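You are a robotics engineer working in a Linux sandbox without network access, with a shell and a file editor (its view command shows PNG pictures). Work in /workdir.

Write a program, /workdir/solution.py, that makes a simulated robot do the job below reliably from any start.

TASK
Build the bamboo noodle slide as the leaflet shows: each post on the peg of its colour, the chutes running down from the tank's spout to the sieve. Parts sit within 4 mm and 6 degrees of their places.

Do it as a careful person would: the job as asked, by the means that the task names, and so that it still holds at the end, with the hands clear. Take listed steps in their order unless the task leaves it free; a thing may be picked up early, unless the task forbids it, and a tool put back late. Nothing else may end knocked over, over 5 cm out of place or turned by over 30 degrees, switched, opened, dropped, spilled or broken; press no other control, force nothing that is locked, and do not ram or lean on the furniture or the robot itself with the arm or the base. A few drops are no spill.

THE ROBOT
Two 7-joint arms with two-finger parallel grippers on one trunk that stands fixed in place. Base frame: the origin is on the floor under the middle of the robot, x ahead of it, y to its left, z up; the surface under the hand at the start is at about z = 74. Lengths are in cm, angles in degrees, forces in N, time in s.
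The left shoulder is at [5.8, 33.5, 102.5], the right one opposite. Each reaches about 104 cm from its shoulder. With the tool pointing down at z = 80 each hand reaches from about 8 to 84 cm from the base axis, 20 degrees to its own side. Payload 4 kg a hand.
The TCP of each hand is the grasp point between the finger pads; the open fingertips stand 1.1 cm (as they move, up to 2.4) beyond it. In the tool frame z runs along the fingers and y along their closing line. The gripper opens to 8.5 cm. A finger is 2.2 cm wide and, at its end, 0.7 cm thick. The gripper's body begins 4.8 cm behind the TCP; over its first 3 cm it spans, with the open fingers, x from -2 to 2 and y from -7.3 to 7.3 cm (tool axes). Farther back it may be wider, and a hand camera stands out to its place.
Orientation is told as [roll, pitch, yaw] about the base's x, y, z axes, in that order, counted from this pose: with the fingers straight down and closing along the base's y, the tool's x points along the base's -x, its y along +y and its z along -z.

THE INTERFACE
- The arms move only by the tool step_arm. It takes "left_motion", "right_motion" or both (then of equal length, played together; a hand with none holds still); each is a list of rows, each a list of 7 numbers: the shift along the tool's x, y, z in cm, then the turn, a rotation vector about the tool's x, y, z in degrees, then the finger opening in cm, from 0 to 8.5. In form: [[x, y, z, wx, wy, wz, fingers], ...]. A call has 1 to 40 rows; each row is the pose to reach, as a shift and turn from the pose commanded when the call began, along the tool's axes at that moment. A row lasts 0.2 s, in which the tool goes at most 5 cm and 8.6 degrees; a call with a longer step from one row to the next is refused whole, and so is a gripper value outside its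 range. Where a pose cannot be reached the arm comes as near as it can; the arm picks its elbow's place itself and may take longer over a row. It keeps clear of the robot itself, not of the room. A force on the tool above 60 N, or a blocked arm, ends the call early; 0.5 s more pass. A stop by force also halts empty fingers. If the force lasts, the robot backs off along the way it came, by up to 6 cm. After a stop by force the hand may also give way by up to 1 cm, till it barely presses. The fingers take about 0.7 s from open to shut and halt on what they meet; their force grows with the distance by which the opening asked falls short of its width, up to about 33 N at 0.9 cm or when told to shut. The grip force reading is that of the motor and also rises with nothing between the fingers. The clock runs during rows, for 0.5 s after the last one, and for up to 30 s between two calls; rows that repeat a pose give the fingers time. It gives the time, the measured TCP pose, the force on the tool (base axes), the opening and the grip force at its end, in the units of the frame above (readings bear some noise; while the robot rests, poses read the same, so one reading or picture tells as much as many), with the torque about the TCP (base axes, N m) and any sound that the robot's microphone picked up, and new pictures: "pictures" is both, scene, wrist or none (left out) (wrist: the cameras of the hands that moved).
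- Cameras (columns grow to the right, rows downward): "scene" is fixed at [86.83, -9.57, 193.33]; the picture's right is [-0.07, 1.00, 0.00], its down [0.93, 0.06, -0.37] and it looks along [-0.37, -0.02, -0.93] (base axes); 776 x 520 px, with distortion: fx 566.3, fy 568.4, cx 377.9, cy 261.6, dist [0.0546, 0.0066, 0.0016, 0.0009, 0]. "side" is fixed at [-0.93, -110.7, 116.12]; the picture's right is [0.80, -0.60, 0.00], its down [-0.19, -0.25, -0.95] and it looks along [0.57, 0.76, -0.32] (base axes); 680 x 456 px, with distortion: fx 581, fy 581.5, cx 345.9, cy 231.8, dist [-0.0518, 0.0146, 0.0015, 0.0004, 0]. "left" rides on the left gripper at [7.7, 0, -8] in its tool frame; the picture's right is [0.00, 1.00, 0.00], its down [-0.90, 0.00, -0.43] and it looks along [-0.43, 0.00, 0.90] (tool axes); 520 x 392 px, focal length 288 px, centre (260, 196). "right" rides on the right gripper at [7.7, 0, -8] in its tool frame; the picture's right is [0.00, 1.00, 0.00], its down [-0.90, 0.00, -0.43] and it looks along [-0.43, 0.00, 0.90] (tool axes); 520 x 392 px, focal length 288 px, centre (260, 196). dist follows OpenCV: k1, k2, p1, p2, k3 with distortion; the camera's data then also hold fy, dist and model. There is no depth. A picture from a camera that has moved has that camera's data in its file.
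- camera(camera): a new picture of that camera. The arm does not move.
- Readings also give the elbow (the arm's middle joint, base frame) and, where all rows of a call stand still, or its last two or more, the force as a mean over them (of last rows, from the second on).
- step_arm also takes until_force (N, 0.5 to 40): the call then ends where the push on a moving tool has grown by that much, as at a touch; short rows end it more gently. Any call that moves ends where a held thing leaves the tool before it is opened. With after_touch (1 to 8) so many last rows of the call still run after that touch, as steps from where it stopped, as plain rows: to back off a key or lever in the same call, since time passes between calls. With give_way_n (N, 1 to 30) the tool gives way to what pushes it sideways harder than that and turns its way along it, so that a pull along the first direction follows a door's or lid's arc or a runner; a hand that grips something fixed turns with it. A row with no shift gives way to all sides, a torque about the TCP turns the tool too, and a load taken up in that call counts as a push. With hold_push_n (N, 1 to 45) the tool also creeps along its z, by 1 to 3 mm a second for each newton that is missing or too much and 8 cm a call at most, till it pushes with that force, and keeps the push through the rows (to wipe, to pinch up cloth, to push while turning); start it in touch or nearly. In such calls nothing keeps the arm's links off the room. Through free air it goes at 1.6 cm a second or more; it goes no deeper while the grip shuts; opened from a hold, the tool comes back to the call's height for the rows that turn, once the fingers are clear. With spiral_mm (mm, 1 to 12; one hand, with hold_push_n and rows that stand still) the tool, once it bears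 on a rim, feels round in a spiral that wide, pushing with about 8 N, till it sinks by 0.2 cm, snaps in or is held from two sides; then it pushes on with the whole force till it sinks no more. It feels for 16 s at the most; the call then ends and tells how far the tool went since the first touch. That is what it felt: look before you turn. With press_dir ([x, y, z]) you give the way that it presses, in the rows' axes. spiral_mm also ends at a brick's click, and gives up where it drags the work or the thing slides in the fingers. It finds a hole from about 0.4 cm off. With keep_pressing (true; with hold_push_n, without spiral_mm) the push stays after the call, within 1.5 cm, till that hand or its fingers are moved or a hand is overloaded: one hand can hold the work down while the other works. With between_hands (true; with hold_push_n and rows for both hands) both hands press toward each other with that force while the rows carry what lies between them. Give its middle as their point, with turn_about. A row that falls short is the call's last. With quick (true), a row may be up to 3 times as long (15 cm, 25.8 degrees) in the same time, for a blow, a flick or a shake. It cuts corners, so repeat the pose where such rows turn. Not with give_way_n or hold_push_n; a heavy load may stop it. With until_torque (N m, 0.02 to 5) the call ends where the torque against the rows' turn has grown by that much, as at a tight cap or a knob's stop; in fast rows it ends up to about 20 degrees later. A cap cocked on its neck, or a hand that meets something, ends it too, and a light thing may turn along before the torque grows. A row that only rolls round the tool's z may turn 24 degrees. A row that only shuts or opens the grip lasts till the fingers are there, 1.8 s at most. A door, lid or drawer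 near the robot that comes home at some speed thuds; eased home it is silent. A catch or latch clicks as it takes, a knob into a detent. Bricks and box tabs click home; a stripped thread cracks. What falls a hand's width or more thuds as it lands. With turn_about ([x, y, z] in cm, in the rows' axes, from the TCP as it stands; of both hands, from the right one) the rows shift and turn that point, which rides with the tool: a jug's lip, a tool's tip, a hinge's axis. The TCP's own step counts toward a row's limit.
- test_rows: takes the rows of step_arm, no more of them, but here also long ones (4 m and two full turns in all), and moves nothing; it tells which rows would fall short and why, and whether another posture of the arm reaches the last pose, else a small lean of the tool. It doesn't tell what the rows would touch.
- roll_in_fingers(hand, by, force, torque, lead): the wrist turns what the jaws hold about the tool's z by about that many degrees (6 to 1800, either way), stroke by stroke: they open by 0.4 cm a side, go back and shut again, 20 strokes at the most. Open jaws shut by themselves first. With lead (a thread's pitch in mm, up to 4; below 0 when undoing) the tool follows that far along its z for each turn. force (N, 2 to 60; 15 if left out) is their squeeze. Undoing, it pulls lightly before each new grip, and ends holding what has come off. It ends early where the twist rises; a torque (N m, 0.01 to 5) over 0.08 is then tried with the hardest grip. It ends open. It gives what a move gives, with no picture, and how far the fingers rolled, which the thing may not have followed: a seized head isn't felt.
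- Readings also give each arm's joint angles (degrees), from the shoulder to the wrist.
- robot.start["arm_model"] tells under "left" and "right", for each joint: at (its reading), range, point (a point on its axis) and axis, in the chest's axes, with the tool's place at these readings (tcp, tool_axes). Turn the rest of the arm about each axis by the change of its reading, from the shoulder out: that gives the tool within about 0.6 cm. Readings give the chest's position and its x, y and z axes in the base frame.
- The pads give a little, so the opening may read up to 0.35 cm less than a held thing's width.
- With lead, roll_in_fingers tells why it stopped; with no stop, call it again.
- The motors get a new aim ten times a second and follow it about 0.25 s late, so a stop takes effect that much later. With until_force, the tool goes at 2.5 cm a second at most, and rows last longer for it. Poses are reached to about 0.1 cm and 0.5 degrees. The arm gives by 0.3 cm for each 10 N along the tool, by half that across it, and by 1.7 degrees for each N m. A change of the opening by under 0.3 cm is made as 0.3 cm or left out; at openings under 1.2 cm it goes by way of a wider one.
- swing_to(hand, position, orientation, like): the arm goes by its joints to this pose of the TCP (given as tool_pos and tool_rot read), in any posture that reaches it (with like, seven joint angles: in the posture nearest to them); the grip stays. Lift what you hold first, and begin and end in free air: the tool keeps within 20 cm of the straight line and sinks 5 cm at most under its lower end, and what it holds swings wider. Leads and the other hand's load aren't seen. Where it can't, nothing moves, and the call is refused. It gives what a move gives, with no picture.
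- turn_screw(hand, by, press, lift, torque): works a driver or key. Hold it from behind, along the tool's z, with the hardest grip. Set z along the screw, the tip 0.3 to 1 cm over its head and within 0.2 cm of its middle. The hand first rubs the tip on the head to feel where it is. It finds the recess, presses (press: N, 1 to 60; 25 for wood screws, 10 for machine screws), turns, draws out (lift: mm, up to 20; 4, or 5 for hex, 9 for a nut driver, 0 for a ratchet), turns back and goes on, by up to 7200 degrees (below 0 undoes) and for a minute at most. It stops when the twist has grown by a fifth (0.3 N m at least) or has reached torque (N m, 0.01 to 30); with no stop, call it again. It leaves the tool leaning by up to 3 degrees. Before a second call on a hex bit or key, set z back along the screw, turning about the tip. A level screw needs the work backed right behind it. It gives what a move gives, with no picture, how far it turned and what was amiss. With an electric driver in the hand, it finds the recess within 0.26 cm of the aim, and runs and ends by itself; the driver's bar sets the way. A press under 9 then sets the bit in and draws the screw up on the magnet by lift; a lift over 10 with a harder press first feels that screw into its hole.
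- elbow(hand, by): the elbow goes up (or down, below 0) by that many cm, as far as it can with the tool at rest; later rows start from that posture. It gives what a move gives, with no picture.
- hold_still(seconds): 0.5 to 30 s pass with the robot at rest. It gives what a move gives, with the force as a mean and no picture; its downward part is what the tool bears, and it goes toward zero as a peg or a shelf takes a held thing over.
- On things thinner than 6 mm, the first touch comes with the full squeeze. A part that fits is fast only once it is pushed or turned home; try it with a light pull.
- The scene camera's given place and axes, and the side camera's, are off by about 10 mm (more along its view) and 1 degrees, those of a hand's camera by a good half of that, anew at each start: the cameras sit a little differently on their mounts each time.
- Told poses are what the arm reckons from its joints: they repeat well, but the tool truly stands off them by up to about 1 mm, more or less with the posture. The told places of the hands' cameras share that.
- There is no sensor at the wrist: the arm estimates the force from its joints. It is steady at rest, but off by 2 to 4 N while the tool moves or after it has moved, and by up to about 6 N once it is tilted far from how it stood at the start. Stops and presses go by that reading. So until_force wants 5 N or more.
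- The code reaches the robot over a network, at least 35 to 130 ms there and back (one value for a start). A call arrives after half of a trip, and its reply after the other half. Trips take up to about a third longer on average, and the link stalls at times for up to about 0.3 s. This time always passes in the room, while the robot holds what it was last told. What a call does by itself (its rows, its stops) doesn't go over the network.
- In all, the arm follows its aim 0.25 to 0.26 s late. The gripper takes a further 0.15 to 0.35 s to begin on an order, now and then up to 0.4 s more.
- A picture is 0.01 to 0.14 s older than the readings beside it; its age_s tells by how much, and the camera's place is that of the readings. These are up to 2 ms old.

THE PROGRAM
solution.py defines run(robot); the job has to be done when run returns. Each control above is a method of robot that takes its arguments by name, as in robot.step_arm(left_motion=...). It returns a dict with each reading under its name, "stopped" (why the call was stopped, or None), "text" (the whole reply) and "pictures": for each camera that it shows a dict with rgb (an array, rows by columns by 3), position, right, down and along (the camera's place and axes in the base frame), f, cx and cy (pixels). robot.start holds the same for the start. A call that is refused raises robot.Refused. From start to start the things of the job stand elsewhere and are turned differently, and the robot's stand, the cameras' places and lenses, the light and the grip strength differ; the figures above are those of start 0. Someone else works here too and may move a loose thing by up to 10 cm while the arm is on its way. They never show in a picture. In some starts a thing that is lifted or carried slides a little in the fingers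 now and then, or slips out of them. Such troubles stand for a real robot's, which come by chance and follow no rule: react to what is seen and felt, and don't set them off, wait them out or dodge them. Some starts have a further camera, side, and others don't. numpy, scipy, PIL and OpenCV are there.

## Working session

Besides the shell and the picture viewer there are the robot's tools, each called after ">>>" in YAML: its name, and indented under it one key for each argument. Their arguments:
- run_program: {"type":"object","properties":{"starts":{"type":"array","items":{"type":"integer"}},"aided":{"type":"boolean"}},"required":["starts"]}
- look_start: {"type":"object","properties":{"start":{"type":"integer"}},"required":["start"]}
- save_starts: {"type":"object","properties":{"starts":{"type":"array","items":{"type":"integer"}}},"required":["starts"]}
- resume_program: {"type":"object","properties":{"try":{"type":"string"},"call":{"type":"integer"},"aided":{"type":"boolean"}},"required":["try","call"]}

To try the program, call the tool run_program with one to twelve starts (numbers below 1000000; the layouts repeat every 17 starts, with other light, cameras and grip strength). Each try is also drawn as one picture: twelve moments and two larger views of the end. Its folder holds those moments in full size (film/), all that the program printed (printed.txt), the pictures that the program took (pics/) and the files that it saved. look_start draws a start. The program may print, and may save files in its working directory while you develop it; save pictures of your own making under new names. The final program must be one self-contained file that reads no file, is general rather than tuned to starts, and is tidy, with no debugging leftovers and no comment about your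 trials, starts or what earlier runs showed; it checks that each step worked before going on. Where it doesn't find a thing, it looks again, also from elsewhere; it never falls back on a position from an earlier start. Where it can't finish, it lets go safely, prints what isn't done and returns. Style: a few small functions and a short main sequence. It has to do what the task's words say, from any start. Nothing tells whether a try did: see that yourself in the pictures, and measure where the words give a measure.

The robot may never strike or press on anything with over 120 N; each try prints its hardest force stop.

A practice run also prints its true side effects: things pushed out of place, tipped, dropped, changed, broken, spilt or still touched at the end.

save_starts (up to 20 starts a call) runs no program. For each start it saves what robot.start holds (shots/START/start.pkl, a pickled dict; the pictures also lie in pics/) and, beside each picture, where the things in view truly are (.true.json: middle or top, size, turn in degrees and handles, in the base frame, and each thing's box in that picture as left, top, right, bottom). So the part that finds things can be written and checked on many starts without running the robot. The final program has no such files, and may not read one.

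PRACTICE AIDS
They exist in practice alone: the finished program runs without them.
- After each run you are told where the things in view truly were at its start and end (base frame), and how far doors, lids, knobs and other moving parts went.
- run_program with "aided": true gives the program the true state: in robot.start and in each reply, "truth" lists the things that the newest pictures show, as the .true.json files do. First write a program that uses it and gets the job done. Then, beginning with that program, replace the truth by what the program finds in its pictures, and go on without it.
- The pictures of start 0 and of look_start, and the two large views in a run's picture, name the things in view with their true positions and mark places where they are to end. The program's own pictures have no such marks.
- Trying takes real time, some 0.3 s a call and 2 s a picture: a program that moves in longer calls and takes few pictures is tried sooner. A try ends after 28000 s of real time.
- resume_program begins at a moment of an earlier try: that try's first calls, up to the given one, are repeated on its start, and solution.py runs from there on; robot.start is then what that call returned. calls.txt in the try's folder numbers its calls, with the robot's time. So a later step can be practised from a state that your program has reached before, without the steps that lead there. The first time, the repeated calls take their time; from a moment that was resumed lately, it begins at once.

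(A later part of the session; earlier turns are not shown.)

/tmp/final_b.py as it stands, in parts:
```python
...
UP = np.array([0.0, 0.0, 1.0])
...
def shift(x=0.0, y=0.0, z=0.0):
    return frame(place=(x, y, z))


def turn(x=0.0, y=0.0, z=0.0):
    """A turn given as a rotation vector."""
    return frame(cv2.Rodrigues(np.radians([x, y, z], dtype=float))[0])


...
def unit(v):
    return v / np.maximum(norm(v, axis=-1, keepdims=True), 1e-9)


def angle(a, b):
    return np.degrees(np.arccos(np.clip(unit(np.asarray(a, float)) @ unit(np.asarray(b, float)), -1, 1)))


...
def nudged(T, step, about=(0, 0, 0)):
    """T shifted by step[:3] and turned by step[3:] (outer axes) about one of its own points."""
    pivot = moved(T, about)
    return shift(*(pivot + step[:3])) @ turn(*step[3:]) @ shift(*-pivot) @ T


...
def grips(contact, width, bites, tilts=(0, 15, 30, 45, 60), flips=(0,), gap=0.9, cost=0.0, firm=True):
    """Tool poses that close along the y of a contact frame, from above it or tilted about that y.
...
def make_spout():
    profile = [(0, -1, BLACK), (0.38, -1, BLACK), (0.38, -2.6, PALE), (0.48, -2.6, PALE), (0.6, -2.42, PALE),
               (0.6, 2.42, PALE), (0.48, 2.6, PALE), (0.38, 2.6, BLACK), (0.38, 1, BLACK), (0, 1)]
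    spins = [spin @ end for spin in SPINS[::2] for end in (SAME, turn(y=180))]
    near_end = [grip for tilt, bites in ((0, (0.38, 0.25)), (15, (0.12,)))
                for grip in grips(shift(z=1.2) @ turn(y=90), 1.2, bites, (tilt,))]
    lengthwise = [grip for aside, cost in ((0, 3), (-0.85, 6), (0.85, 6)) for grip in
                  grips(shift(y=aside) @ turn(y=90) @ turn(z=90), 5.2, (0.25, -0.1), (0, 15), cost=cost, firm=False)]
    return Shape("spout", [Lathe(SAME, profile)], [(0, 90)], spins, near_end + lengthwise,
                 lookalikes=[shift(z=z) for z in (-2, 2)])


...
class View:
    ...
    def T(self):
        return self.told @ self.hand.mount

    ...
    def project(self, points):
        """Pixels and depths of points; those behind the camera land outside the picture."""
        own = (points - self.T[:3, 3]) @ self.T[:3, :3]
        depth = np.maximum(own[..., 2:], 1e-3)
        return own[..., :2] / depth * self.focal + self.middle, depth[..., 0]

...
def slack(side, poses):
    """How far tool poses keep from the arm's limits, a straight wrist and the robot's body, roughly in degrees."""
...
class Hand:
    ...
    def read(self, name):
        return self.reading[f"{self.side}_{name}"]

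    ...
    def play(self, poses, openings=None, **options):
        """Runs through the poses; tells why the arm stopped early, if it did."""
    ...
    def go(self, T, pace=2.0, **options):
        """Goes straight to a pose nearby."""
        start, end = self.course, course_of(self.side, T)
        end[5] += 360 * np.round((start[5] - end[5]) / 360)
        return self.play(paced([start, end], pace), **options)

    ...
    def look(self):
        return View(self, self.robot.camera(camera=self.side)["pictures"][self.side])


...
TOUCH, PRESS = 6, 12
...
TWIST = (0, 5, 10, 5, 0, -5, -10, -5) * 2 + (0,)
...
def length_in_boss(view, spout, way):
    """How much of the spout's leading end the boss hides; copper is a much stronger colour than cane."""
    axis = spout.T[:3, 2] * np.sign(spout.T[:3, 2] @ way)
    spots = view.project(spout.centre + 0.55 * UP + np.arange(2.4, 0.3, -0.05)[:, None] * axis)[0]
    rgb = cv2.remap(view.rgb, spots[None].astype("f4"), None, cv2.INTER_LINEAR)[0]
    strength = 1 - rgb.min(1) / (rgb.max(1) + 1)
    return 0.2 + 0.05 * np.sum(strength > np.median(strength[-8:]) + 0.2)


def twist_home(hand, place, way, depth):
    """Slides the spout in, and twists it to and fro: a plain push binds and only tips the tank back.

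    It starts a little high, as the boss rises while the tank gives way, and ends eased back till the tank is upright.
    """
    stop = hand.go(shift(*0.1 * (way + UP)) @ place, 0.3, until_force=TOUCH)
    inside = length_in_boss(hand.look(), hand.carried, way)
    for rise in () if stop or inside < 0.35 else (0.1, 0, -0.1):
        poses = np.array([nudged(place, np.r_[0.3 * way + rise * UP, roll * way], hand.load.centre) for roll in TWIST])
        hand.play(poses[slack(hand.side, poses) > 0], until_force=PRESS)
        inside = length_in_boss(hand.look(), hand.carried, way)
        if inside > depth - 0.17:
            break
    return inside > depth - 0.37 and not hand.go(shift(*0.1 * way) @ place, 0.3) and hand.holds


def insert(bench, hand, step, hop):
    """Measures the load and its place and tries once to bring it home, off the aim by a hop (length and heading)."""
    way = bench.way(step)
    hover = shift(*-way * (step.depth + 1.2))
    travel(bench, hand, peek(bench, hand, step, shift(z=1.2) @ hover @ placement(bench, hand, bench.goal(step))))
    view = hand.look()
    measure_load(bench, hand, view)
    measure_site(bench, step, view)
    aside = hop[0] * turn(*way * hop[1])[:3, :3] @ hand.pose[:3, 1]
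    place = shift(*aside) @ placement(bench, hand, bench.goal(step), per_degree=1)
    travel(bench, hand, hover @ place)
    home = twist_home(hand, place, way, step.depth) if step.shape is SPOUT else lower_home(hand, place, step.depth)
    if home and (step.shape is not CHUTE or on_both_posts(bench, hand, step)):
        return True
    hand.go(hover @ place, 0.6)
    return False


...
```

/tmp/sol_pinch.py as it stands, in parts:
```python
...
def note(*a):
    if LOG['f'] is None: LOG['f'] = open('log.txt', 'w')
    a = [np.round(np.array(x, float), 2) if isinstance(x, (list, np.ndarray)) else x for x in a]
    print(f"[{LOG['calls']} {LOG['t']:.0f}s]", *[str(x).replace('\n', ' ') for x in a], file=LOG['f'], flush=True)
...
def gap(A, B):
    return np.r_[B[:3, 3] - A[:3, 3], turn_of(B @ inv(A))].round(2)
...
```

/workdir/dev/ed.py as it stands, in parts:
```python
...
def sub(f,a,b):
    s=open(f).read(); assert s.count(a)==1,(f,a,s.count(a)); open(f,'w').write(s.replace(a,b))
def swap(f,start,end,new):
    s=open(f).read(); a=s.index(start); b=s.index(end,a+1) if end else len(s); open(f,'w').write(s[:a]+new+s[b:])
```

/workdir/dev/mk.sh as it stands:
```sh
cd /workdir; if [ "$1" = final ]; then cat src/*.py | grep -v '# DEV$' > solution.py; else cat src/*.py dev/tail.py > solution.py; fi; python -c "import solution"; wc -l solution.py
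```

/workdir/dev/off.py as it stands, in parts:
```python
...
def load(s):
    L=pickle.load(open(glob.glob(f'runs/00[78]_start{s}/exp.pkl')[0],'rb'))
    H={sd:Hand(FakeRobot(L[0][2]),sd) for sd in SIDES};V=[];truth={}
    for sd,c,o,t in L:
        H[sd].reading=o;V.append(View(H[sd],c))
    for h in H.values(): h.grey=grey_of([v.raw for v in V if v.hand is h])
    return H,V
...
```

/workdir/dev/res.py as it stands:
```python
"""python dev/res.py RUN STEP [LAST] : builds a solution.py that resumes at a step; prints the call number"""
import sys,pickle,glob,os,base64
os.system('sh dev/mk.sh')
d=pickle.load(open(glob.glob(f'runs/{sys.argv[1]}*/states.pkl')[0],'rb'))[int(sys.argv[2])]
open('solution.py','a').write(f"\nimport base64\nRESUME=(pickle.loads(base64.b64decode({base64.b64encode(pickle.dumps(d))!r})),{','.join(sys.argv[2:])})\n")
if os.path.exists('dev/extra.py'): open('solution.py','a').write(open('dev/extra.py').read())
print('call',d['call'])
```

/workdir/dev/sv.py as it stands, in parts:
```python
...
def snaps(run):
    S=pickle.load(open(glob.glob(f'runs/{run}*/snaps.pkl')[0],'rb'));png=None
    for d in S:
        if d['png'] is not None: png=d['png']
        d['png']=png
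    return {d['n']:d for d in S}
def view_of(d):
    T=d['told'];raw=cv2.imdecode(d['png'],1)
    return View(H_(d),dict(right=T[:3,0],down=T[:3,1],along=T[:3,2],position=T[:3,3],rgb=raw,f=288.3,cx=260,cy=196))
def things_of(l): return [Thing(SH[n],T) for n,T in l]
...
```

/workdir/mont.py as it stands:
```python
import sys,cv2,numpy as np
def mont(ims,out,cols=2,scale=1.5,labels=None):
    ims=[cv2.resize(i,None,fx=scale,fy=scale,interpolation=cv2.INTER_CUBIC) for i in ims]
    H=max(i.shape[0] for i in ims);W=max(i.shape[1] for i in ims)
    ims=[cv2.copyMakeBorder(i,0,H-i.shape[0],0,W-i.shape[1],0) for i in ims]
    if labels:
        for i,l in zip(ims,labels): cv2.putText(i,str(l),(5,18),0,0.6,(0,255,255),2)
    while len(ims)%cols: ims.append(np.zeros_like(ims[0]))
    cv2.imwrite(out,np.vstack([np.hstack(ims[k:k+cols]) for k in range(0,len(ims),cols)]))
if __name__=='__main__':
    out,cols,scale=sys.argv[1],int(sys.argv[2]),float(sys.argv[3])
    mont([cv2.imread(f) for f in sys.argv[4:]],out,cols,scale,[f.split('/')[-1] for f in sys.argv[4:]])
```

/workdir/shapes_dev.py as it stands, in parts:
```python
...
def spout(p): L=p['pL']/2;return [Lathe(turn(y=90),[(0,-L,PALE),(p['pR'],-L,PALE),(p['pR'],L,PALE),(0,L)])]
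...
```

```bash
cd /workdir && cat > /tmp/e5.py <<'EOF'
exec(open('dev/ed.py').read())
sub(H, '''    spots = view.project(spout.centre + 0.55 * UP + np.arange(2.4, 0.3, -0.05)[:, None] * axis)[0]
''', '''    facing = unit(np.cross(axis, np.cross(view.T[:3, 3] - spout.centre, axis)))
    spots = view.project(spout.centre + 0.55 * facing + np.arange(2.4, 0.3, -0.05)[:, None] * axis)[0]
''')
swap(H, '    It starts a little high, as the boss rises', 'def insert(', '''    It is held a little high, as the boss rises while the tank gives way, and then eased back till the tank is upright.
    """
    twist = np.array([nudged(place, np.r_[0.3 * way + 0.1 * UP, roll * way], hand.load.centre) for roll in TWIST])
    stop = hand.go(shift(*0.1 * (way + UP)) @ place, 0.3, until_force=TOUCH)
    inside = length_in_boss(hand.look(), hand.carried, way)
    note("slide", "#", round(inside, 2), hand.read("contact_force"), gap(place, hand.pose))  # DEV
    for enough in (np.inf, depth - 0.17):
        if not stop and 0.35 <= inside < enough:
            stop = hand.play(twist[slack(hand.side, twist) > 0], until_force=PRESS)
            inside = length_in_boss(hand.look(), hand.carried, way)
            note("slide", "#", "twist", round(inside, 2), hand.read("contact_force"), gap(place, hand.pose), stop)  # DEV
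    return hand.holds and inside > depth - 0.37 and not hand.go(shift(*0.1 * way) @ place, 0.3)


''')
sub(B, '''    near_end = [grip for tilt, bites in ((0, (0.38, 0.25)), (15, (0.12,)))
                for grip in grips(shift(z=1.2) @ turn(y=90), 1.2, bites, (tilt,))]
''', '''    near_end = [grip for tilt, bites, cost in ((0, (0.85, 0.38, 0.25), -1), (15, (0.12,), 0))
                for grip in grips(shift(z=1.2) @ turn(y=90), 1.2, bites, (tilt,), cost=cost)]
''')
EOF
python /tmp/e5.py && sh dev/mk.sh && cp solution.py /tmp/devb.py && cp /tmp/final_b.py solution.py && cat dev/sv.py | head -30; grep -n "def gripper_boxes" -A14 src/f_plan.py; grep -n "class Room" -A16 src/f_plan.py
```

```text
2093 solution.py
"""python dev/sv.py RUN n1 n2 ... : overlay snaps"""
import sys
exec(open('dev/off.py').read())
class H_:
    def __init__(s,d): s.mount=d['mount'];s.grey=d['grey'];s.side=d['side'];s.pose=d['pose'];s.w=d['width']
    def read(s,n): return s.w
def snaps(run):
    S=pickle.load(open(glob.glob(f'runs/{run}*/snaps.pkl')[0],'rb'));png=None
    for d in S:
        if d['png'] is not None: png=d['png']
        d['png']=png
    return {d['n']:d for d in S}
def view_of(d):
    T=d['told'];raw=cv2.imdecode(d['png'],1)
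    return View(H_(d),dict(right=T[:3,0],down=T[:3,1],along=T[:3,2],position=T[:3,3],rgb=raw,f=288.3,cx=260,cy=196))
def things_of(l): return [Thing(SH[n],T) for n,T in l]
if __name__=='__main__':
    S=snaps(sys.argv[1]);ims=[]
    for n in map(int,sys.argv[2:]):
        d=S[n];v=view_of(d)
        im=draw(v,things_of(d['things']),Z=1.5 if len(sys.argv)>4 else 2,others=things_of(d['others']))
        cv2.putText(im,f"{n} {d['name']}",(5,22),0,0.7,(0,255,255),2);ims.append(im)
    while len(ims)%2 and len(ims)>1: ims.append(ims[0]*0)
    cv2.imwrite('v/a.png',np.vstack([np.hstack(ims[i:i+2]) for i in range(0,len(ims),2)]))
11:def gripper_boxes(width, opening):
12-    """Boxes around a gripper whose fingers move between two openings: x from, x to, |y| from, |y| to, and front."""
13-    tip, inner, outer = fingertips(width), width / 2, opening / 2
14-    return np.array([(-1.1, 1.1, inner, outer + 0.75, tip), (-1.1, 1.1, inner, outer + 1.45, tip - 0.6),
15-                     (-1.5, 1.5, inner, outer + 3.0, tip - 3.75), (-2, 2, inner, outer + 3.8, tip - 5.5),
16-                     (-2, 2, 0, 7.2, -6), (-2, 2, 0, 3.75, -4.8), (-3.75, 3.75, 0, 3.75, -10.5),
17-                     (6.5, 10.2, 0, 1.4, -8.6), (-5.7, -3, 0, 2, -8.6), (-5, 8.3, 0, 4.8, -14.2)])
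18-
19-
20-def box_gap(boxes, points):
21-    """The least distance, up to 3 cm, from points in the tool's frame to boxes that reach back to the wrist."""
22-    x, y, z = points[:, 0], np.abs(points[:, 1]), points[:, 2]
23-    near = (y < 11) & (x > -9) & (x < 13) & (z < 5.5) & (z > -38)
24-    x, y, z = x[near, None], y[near, None], z[near, None]
25-    gaps = [np.maximum(boxes[:, 0] - x, x - boxes[:, 1]), np.maximum(boxes[:, 2] - y, y - boxes[:, 3]), z - boxes[:, 4]]
29:class Room:
30-    """The things that a hand and its load have to keep clear of; a gripper at work, by a margin at least."""
31-
32-    def __init__(self, things, margin=0.2):
33-        self.things, self.margin = things, margin
34-        points = np.vstack([thing.skin for thing in things])
35-        self.points = points[points[:, 2] > ground(points, things, 0.1) + 0.1]
36-        self.tree, self.costs = cKDTree(self.points), {}
37-
38-    def height(self, points):
39-        return np.min(points[:, 2] - ground(points, self.things, 0.3))
40-
41-    def distance(self, points, reach):
42-        return self.tree.query(points, distance_upper_bound=reach)[0].min()
43-
44-    def covers(self, thing, way):
45-        """Whether a part lies across a thing's way out."""
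```

```bash
cd /workdir && cat dev/off.py | head -12; cat > /tmp/t70.py <<'EOF'
import sys
src=open('dev/sv.py').read().split("if __name__")[0]
exec(src)
def old(view, spout, way):
    axis = spout.T[:3, 2] * np.sign(spout.T[:3, 2] @ way)
    spots = view.project(spout.centre + 0.55 * UP + np.arange(2.4, 0.3, -0.05)[:, None] * axis)[0]
    rgb = cv2.remap(view.rgb, spots[None].astype("f4"), None, cv2.INTER_LINEAR)[0]
    strength = 1 - rgb.min(1) / (rgb.max(1) + 1)
    return 0.2 + 0.05 * np.sum(strength > np.median(strength[-8:]) + 0.2)
for r in sorted(glob.glob('runs/054_start*')+glob.glob('runs/049_start*')):
    S=snaps(r[5:]); out=[]; way=None
    for n,d in S.items():
        if d['name']=='support' and d['things'][0][0]=='tank': way=-d['things'][0][1][:3,0]
        if d['name']=='slide':
            v=view_of(d); sp=things_of(d['things'])[0]
            out.append(f"{old(v,sp,way):.2f}/{length_in_boss(v,sp,way):.2f}"); lean=angle(d['pose'][:3,2],-UP)
    print(r[5:],round(lean),out)
EOF
cp /tmp/devb.py solution.py; python /tmp/t70.py; cp /tmp/final_b.py solution.py
```

```text
import pickle,glob,sys,time,os
for f in sorted(glob.glob('src/[a-h]_*.py')): exec(compile(open(f).read(),f,'exec'))
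from mont import mont
np.set_printoptions(precision=2,suppress=True,linewidth=170)
class FakeRobot:
    def __init__(s,st): s.start=st
def load(s):
    L=pickle.load(open(glob.glob(f'runs/00[78]_start{s}/exp.pkl')[0],'rb'))
    H={sd:Hand(FakeRobot(L[0][2]),sd) for sd in SIDES};V=[];truth={}
    for sd,c,o,t in L:
        H[sd].reading=o;V.append(View(H[sd],c))
    for h in H.values(): h.grey=grey_of([v.raw for v in V if v.hand is h])
049_start81 34 ['1.35/1.40']
049_start82 1 ['1.30/1.30']
049_start83 34 ['1.45/1.35']
049_start84 16 ['1.25/1.25', '1.35/1.35']
049_start85 0 ['1.00/1.00', '1.40/1.40']
049_start86 18 ['1.40/1.45']
049_start87 2 ['1.25/1.25', '1.45/1.45']
049_start88 0 ['1.15/1.15', '1.55/1.55']
049_start89 0 ['1.30/1.30']
049_start90 30 ['1.60/1.60']
049_start91 30 ['1.45/1.45']
049_start92 1 ['1.40/1.40']
054_start105 15 ['0.20/0.20', '0.20/0.20', '1.05/1.05', '1.60/1.60']
054_start106 0 ['1.10/1.10', '1.45/1.45']
054_start107 30 ['1.50/1.60', '1.55/1.60']
054_start108 30 ['1.10/1.10', '1.50/1.50']
054_start109 34 ['1.45/1.50', '1.30/1.35', '1.35/1.45']
054_start110 1 ['1.40/1.40', '1.50/1.50']
054_start111 0 ['1.20/1.20', '1.50/1.50']
054_start112 14 ['1.25/1.25', '1.40/1.40']
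054_start113 30 ['1.00/1.00', '1.50/1.50']
054_start114 0 ['1.35/1.35', '1.45/1.45']
054_start115 14 ['1.15/1.15', '1.30/1.30', '1.30/1.30', '1.35/1.35']
054_start116 1 ['1.50/1.50', '1.45/1.45']
```

```bash
cd /workdir && cat > dev/extra.py <<'EOF'

real_confirm = confirm
FORCED = [1, 2]
def confirm(bench, index, views, aside=0.4):
    if index == 17 and FORCED and aside < 0.4:
        FORCED.pop()
        aside = -1
    return real_confirm(bench, index, views, aside)
EOF
python dev/res.py 054_start111 17; rm dev/extra.py
```

```text
2093 solution.py
call 282
```

>>> resume_program:
  try: "054_start111"
  call: 282
  aided: true

```text
start 111: the program ran to its end; ended at 915 s after 97 calls; force stops 0; side effects: none; picture: runs/060_start111/film.png
truly, at the start (base frame, cm): noodle slide base middle [47.0, -24.0, 75.7], turned -90.0 degrees; red-banded bamboo post middle [50.9, -2.4, 77.3], turned -90.0 degrees; red-banded bamboo post middle [56.0, 2.7, 77.3], turned -59.0 degrees; yellow-banded bamboo post middle [50.9, 3.8, 79.2], turned -90.0 degrees; yellow-banded bamboo post middle [63.5, -17.2, 78.4], turned 164.0 degrees; blue-banded bamboo post middle [50.9, 10.0, 81.1], turned -90.0 degrees; blue-banded bamboo post middle [57.7, 10.1, 81.1], turned -90.0 degrees; white-banded bamboo post middle [50.8, 16.2, 82.8], turned -90.0 degrees; white-banded bamboo post middle [57.6, 16.3, 82.8], turned -90.0 degrees; bamboo chute middle [46.0, -56.2, 77.2], turned 99.0 degrees; bamboo chute middle [52.7, -55.1, 77.2], turned 99.0 degrees; bamboo chute middle [59.4, -54.0, 77.2], turned -81.0 degrees; bamboo water tank middle [42.2, 13.9, 78.8], turned -90.0 degrees; cane spout middle [30.2, -17.7, 74.6], turned -125.0 degrees;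 tank lid middle [33.3, -2.0, 76.1], turned -38.0 degrees; striped dipping cup middle [43.5, -1.5, 77.1], turned -106.0 degrees
truly, at the end (base frame, cm): noodle slide base middle [47.0, -24.0, 75.7], turned -90.0 degrees; red-banded bamboo post middle [37.9, -33.1, 78.1], turned -44.0 degrees; red-banded bamboo post middle [37.9, -22.1, 78.1], turned -104.0 degrees; yellow-banded bamboo post middle [42.4, -34.5, 80.0], turned -134.0 degrees; yellow-banded bamboo post middle [53.4, -34.4, 80.0], turned 165.0 degrees; blue-banded bamboo post middle [55.2, -19.0, 81.9], turned -90.0 degrees; blue-banded bamboo post middle [55.2, -29.9, 81.9], turned 75.0 degrees; white-banded bamboo post middle [52.6, -11.8, 83.6], turned -96.0 degrees; white-banded bamboo post middle [57.8, -11.8, 83.6], turned -87.0 degrees; bamboo chute middle [38.0, -27.6, 82.0], turned 90.0 degrees; bamboo chute middle [55.2, -24.5, 89.6], turned -90.0 degrees; bamboo chute middle [47.9, -34.5, 85.8], turned -180.0 degrees; bamboo water tank middle [55.2, -12.6, 94.6], turned -91.0 degrees; cane spout middle [55.1, -17.5, 93.8], turned 89.0 degrees; tank lid middle [55.3, -11.8, 99.2], turned -35.0 degrees; striped dipping cup middle [47.6, -20.1, 77.9], turned -105.0 degrees
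Trying again: the spout does not sit in its place.
Trying again: the spout does not sit in its place.
The slide is built.
```

```bash
cd /workdir && cp /tmp/final_b.py solution.py; grep -v "travel\|site\|support" $(ls -d runs/* | tail -1)/log.txt | cut -c1-230
```

```text
[282 0s] STEP 17
[282 0s] plan 17 left 6.9 spout [ 30.17 -17.79  74.57] yaw 145.4 tilt 90.0 [ 29.15 -19.28  76.82  12.43  -8.4   55.43] [ 43.3    4.    77.62  -0.    15.   180.  ] True
[285 704s] measure #1 0.7 [ 0.08 -0.08 -0.   -0.   -0.   -0.09] spout [ 30.25 -17.87  74.57] yaw 145.4 tilt 90.0 true [30.2, -17.7, 74.6] -125.0 171
[287 709s] grasp None 1.19 1.2 33.3 [-0.05  0.1   0.    0.19  0.27 -0.  ]
[290 715s] load #2 0.58 [-0.15 -0.1  -0.04  0.03  0.48 -0.01] 1.19 spout [41.68  3.86 77.85] yaw 91.3 tilt 89.3 true [41.7, 3.9, 77.9] -180.0 162
[292 719s] down [-0.   -0.    0.34 -0.03 -0.04  0.13]
[295 722s] plan 17 right 0.0 spout [41.26  4.75 75.39] yaw 89.4 tilt 90.0 [ 42.46   4.74  77.46  -0.05   0.   179.45] [ 55.08 -18.57  96.09   0.     0.    89.89] False
[298 737s] measure #3 0.54 [ 0.12  0.08  0.   -0.    0.   -0.46] spout [41.37  4.83 75.39] yaw 89.0 tilt 90.0 true [41.5, 4.9, 75.4] 179.0 126
[300 741s] grasp None 1.19 1.2 32.5 [-0.13 -0.04 -0.11  0.05 -0.    0.75]
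[303 748s] load #4 0.53 [ 0.07  0.17  0.01 -0.05 -0.47  0.21] 1.19 spout [ 61.94 -16.25  95.08] yaw 0.7 tilt 89.4 true [62.0, -16.3, 95.1] 90.0 129
[306 755s] slide # 1.2 [-0.4 -3.2 -0.1] [ 0.05  0.06  0.11  0.07 -0.    0.19]
[308 759s] slide # twist 1.6 [-0.8 -1.7 -1.1] [-0.06  0.38  0.14 -0.03 -0.1  -0.31] None
[312 764s] placed #7 17 0.5 [ 0.06 -0.23 -0.    0.    0.   -0.05] [ 0.06 -0.23 -0.  ] spout [ 55.15 -17.5   94.02] yaw 146.3 tilt 90.0 true [55.2, -17.4, 93.9] 91.0 134
[318 778s] placed #8 17 0.46 [ 0.06 -0.18 -0.    0.    0.   -0.14] [ 0.06 -0.18 -0.  ] spout [ 55.15 -17.46  94.02] yaw 146.0 tilt 90.0 true [55.2, -17.4, 93.9] 91.0 134
[318 778s] TROUBLE 17 the spout does not sit in its place
[318 778s] plan 17 right -0.3 spout [ 55.15 -17.46  94.02] yaw 146.0 tilt 90.0 [ 55.16 -18.66  95.62   0.     0.    90.45] [ 55.1  -18.48  95.62   0.     0.    90.59] False
[320 788s] measure #9 0.52 [-0.   -0.05 -0.01  0.   -0.    0.13] spout [ 55.14 -17.51  94.01] yaw 0.6 tilt 90.0 true [55.2, -17.4, 93.9] 91.0 134
[322 792s] grasp None 1.16 1.2 32.7 [-0.07  0.07 -0.04 -0.1  -0.1  -0.15]
[326 798s] load #10 0.55 [ 0.08  0.03 -0.   -0.01 -1.27  0.2 ] 1.16 spout [ 62.07 -16.04  95.21] yaw 90.9 tilt 91.3 true [62.1, -15.9, 95.0] 91.0 136
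[329 805s] slide # 0.2 [-0.9 -4.4  3.3] [ 0.12 -0.15  0.35 -0.03 -0.2  -0.06]
[329 805s] MISS (0, 0)
[332 810s] load #13 0.58 [ 0.   -0.04  0.01  0.01 -0.56  0.08] 1.16 spout [ 61.95 -15.9   95.1 ] yaw 119.8 tilt 90.7 true [62.0, -15.8, 94.9] 91.0 136
[335 818s] slide # 1.45 [ 0.8  0.6 -0.3] [ 0.05  0.14  0.14  0.22  0.2  -0.01]
[337 822s] slide # twist 1.55 [ 0.7 -1.7 -0.2] [-0.1   0.31  0.15  0.13 -0.3  -0.1 ] None
[341 826s] placed #16 17 0.52 [-0.06 -0.25 -0.    0.   -0.   -0.92] [-0.06 -0.25 -0.  ] spout [ 55.02 -17.53  94.02] yaw 154.5 tilt 90.0 true [55.1, -17.4, 93.9] 88.0 136
[347 842s] placed #17 17 0.48 [-0.06 -0.18 -0.    0.    0.   -0.95] [-0.06 -0.18 -0.  ] spout [ 55.02 -17.47  94.02] yaw 155.0 tilt 90.0 true [55.1, -17.4, 93.9] 88.0 136
[347 842s] TROUBLE 17 the spout does not sit in its place
[347 842s] plan 17 right 0.5 spout [ 55.02 -17.47  94.02] yaw 155.0 tilt 90.0 [ 55.01 -18.67  95.62   0.     0.    89.45] [ 55.09 -18.48  95.62   0.     0.    90.4 ] False
[349 851s] measure #18 0.55 [ 0.01 -0.1  -0.01  0.    0.   -0.83] spout [ 55.03 -17.57  94.01] yaw 178.6 tilt 90.0 true [55.1, -17.4, 93.9] 88.0 136
[351 855s] grasp None 1.16 1.2 32.7 [-0.01  0.05  0.02  0.11  0.4   1.05]
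[355 861s] load #19 0.6 [ 0.    0.04 -0.05 -0.01 -2.3   0.46] 1.16 spout [ 62.06 -15.95  95.29] yaw 90.3 tilt 92.5 true [62.1, -15.8, 95.1] 90.0 138
[358 868s] slide # 0.2 [-1.  -5.2  3.3] [ 0.02 -0.07  0.34 -0.1   0.    0.2 ]
[358 868s] MISS (0, 0)
[361 874s] load #22 0.63 [ 0.03  0.02  0.04 -0.   -0.07  0.07] 1.16 spout [ 62.17 -16.    95.25] yaw 42.7 tilt 90.2 true [62.2, -15.9, 95.0] 91.0 139
[364 881s] slide # 0.8 [ 1.1 -1.4 -0.1] [ 0.04  0.1   0.09  0.07  0.01 -0.14]
[366 886s] slide # twist 1.45 [-0.4 -0.5 -0.1] [-0.06  0.35  0.17 -0.13 -0.1   0.26] None
[370 890s] placed #25 17 0.52 [-0.06 -0.25 -0.14  3.77 -0.   -1.64] [-0.06 -0.25 -0.14] spout [ 55.04 -17.56  93.88] yaw 89.1 tilt 93.8 true [55.1, -17.5, 93.8] 89.0 144
[378 907s] placed #26 1 0.59 [-0.   -0.02 -0.    0.    0.   -0.  ] [-0.05  0.07 -0.  ] cup [ 47.5  -20.14  77.87] yaw -90.0 tilt 0.0 true [47.6, -20.1, 77.9] -105.0 0
[378 907s] placed #27 2 0.53 [-0.01 -0.03  0.   -0.   -0.   -0.  ] [-0.06 -0.04  0.  ] cup [ 46.49 -28.05  77.87] yaw -90.0 tilt 0.0 
[378 907s] placed #28 3 0.63 [0.03 0.01 0.   0.   0.   0.  ] [ 0.09 -0.01  0.  ] sieve [ 39.41 -14.8   78.95] yaw -90.0 tilt 0.0 
[378 907s] placed #29 8 0.58 [ 0.02 -0.06 -0.   -0.   -0.    0.02] [ 0.1   0.06 -0.  ] chute [ 37.88 -27.6   82.07] yaw 89.8 tilt 0.0 true [38.0, -27.6, 82.0] 90.0 0
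[378 907s] placed #30 9 0.63 [ 0.02  0.03 -0.   -0.    0.    0.09] [ 0.01  0.02 -0.  ] chute [ 47.81 -34.51  85.87] yaw -179.9 tilt 0.0 true [47.9, -34.5, 85.8] -180.0 0
[378 907s] placed #31 14 0.65 [-0.    0.03 -0.   -0.   -0.   -0.  ] [-0.01  0.   -0.  ] chute [ 55.14 -24.53  89.67] yaw -89.8 tilt 0.0 true [55.2, -24.5, 89.6] -90.0 0
[378 907s] placed #32 16 0.55 [-0.08 -0.15 -0.   -0.    0.    0.  ] [ 0.09 -0.15 -0.  ] lid [ 55.16 -11.87  99.29] yaw -90.0 tilt 0.0 true [55.3, -11.8, 99.2] -35.0 0
[378 907s] placed #33 17 0.47 [-0.03  0.03 -0.16  4.56  0.04 -1.61] [-0.09 -0.22 -0.16] spout [ 55.02 -17.54  93.86] yaw 89.7 tilt 94.6 true [55.1, -17.5, 93.8] 89.0 144
[379 915s] cpu 18.331948076000003
```

```bash
cd /workdir && for d in runs/05[1-9]_* runs/060_*; do echo $d $(stat -c %y $d/film.png | cut -c12-19) $(stat -c %y $d/solution.py | cut -c12-19) $(stat -c %y $d/printed.txt | cut -c12-19); done; uptime; sh dev/mk.sh final && python dev/unused.py; awk 'length>120' solution.py | wc -l; grep -n "DEV\|note(\|snap(\|open(\|pickle\|truth" solution.py; diff /tmp/final_b.py solution.py; cp solution.py /tmp/final_c.py
```

```text
runs/051_start102 00:00:00 05:39:34 05:58:14
runs/051_start95 00:00:00 05:39:34 05:58:14
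runs/052_start102 00:00:00 06:03:59 06:19:20
runs/053_start102 00:00:00 06:21:53 06:23:14
runs/054_start105 00:00:00 06:27:48 06:49:55
runs/054_start106 00:00:00 06:26:57 06:49:16
runs/054_start107 00:00:00 06:26:55 06:47:07
runs/054_start108 00:00:00 06:26:57 06:50:01
runs/054_start109 00:00:00 06:26:13 06:49:18
runs/054_start110 00:00:00 06:27:45 06:51:52
runs/054_start111 00:00:00 06:27:46 06:50:37
runs/054_start112 00:00:00 06:26:13 06:48:06
runs/054_start113 00:00:00 06:26:13 06:49:20
runs/054_start114 00:00:00 06:26:13 06:51:42
runs/054_start115 00:00:00 06:26:59 06:49:14
runs/054_start116 00:00:00 06:27:38 06:46:59
runs/055_start117 00:00:00 06:54:42 07:15:13
runs/055_start118 00:00:00 06:54:42 07:16:31
runs/055_start119 00:00:00 06:56:29 07:16:56
runs/055_start120 00:00:00 06:56:29 07:17:34
runs/055_start121 00:00:00 06:55:25 07:20:10
runs/055_start122 00:00:00 06:54:43 07:16:56
runs/055_start123 00:00:00 06:54:43 07:15:59
runs/055_start124 00:00:00 06:56:27 07:23:45
runs/055_start125 00:00:00 06:55:25 07:17:58
runs/055_start126 00:00:00 06:55:25 07:17:54
runs/055_start127 00:00:00 06:56:26 07:18:02
runs/055_start128 00:00:00 06:55:23 07:22:56
runs/056_start128 00:00:00 07:27:44 07:41:05
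runs/057_start128 00:00:00 07:42:18 07:43:05
runs/058_start128 00:00:00 07:44:52 07:45:13
runs/059_start128 00:00:00 07:47:10 08:02:31
runs/060_start111 00:00:00 08:35:27 08:57:19
 08:58:39 up 21:27,  0 users,  load average: 0.02, 0.03, 0.00
2004 solution.py
unused local edges {'eye'}
undefined set()
longest functions [(19, 'peek'), (19, 'plan_move'), (22, 'next_move'), (28, 'leaflet_steps'), (28, 'route'), (33, 'fit')]
0
337,338c337,338
<     near_end = [grip for tilt, bites in ((0, (0.38, 0.25)), (15, (0.12,)))
<                 for grip in grips(shift(z=1.2) @ turn(y=90), 1.2, bites, (tilt,))]
---
>     near_end = [grip for tilt, bites, cost in ((0, (0.85, 0.38, 0.25), -1), (15, (0.12,), 0))
>                 for grip in grips(shift(z=1.2) @ turn(y=90), 1.2, bites, (tilt,), cost=cost)]
1716c1716,1717
<     spots = view.project(spout.centre + 0.55 * UP + np.arange(2.4, 0.3, -0.05)[:, None] * axis)[0]
---
>     facing = unit(np.cross(axis, np.cross(view.T[:3, 3] - spout.centre, axis)))
>     spots = view.project(spout.centre + 0.55 * facing + np.arange(2.4, 0.3, -0.05)[:, None] * axis)[0]
1725c1726
<     It starts a little high, as the boss rises while the tank gives way, and ends eased back till the tank is upright.
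---
>     It is held a little high, as the boss rises while the tank gives way, and then eased back till the tank is upright.
1726a1728
>     twist = np.array([nudged(place, np.r_[0.3 * way + 0.1 * UP, roll * way], hand.load.centre) for roll in TWIST])
1729,1735c1731,1735
<     for rise in () if stop or inside < 0.35 else (0.1, 0, -0.1):
<         poses = np.array([nudged(place, np.r_[0.3 * way + rise * UP, roll * way], hand.load.centre) for roll in TWIST])
<         hand.play(poses[slack(hand.side, poses) > 0], until_force=PRESS)
<         inside = length_in_boss(hand.look(), hand.carried, way)
<         if inside > depth - 0.17:
<             break
<     return inside > depth - 0.37 and not hand.go(shift(*0.1 * way) @ place, 0.3) and hand.holds
---
>     for enough in (np.inf, depth - 0.17):
>         if not stop and 0.35 <= inside < enough:
>             stop = hand.play(twist[slack(hand.side, twist) > 0], until_force=PRESS)
>             inside = length_in_boss(hand.look(), hand.carried, way)
>     return hand.holds and inside > depth - 0.37 and not hand.go(shift(*0.1 * way) @ place, 0.3)
```

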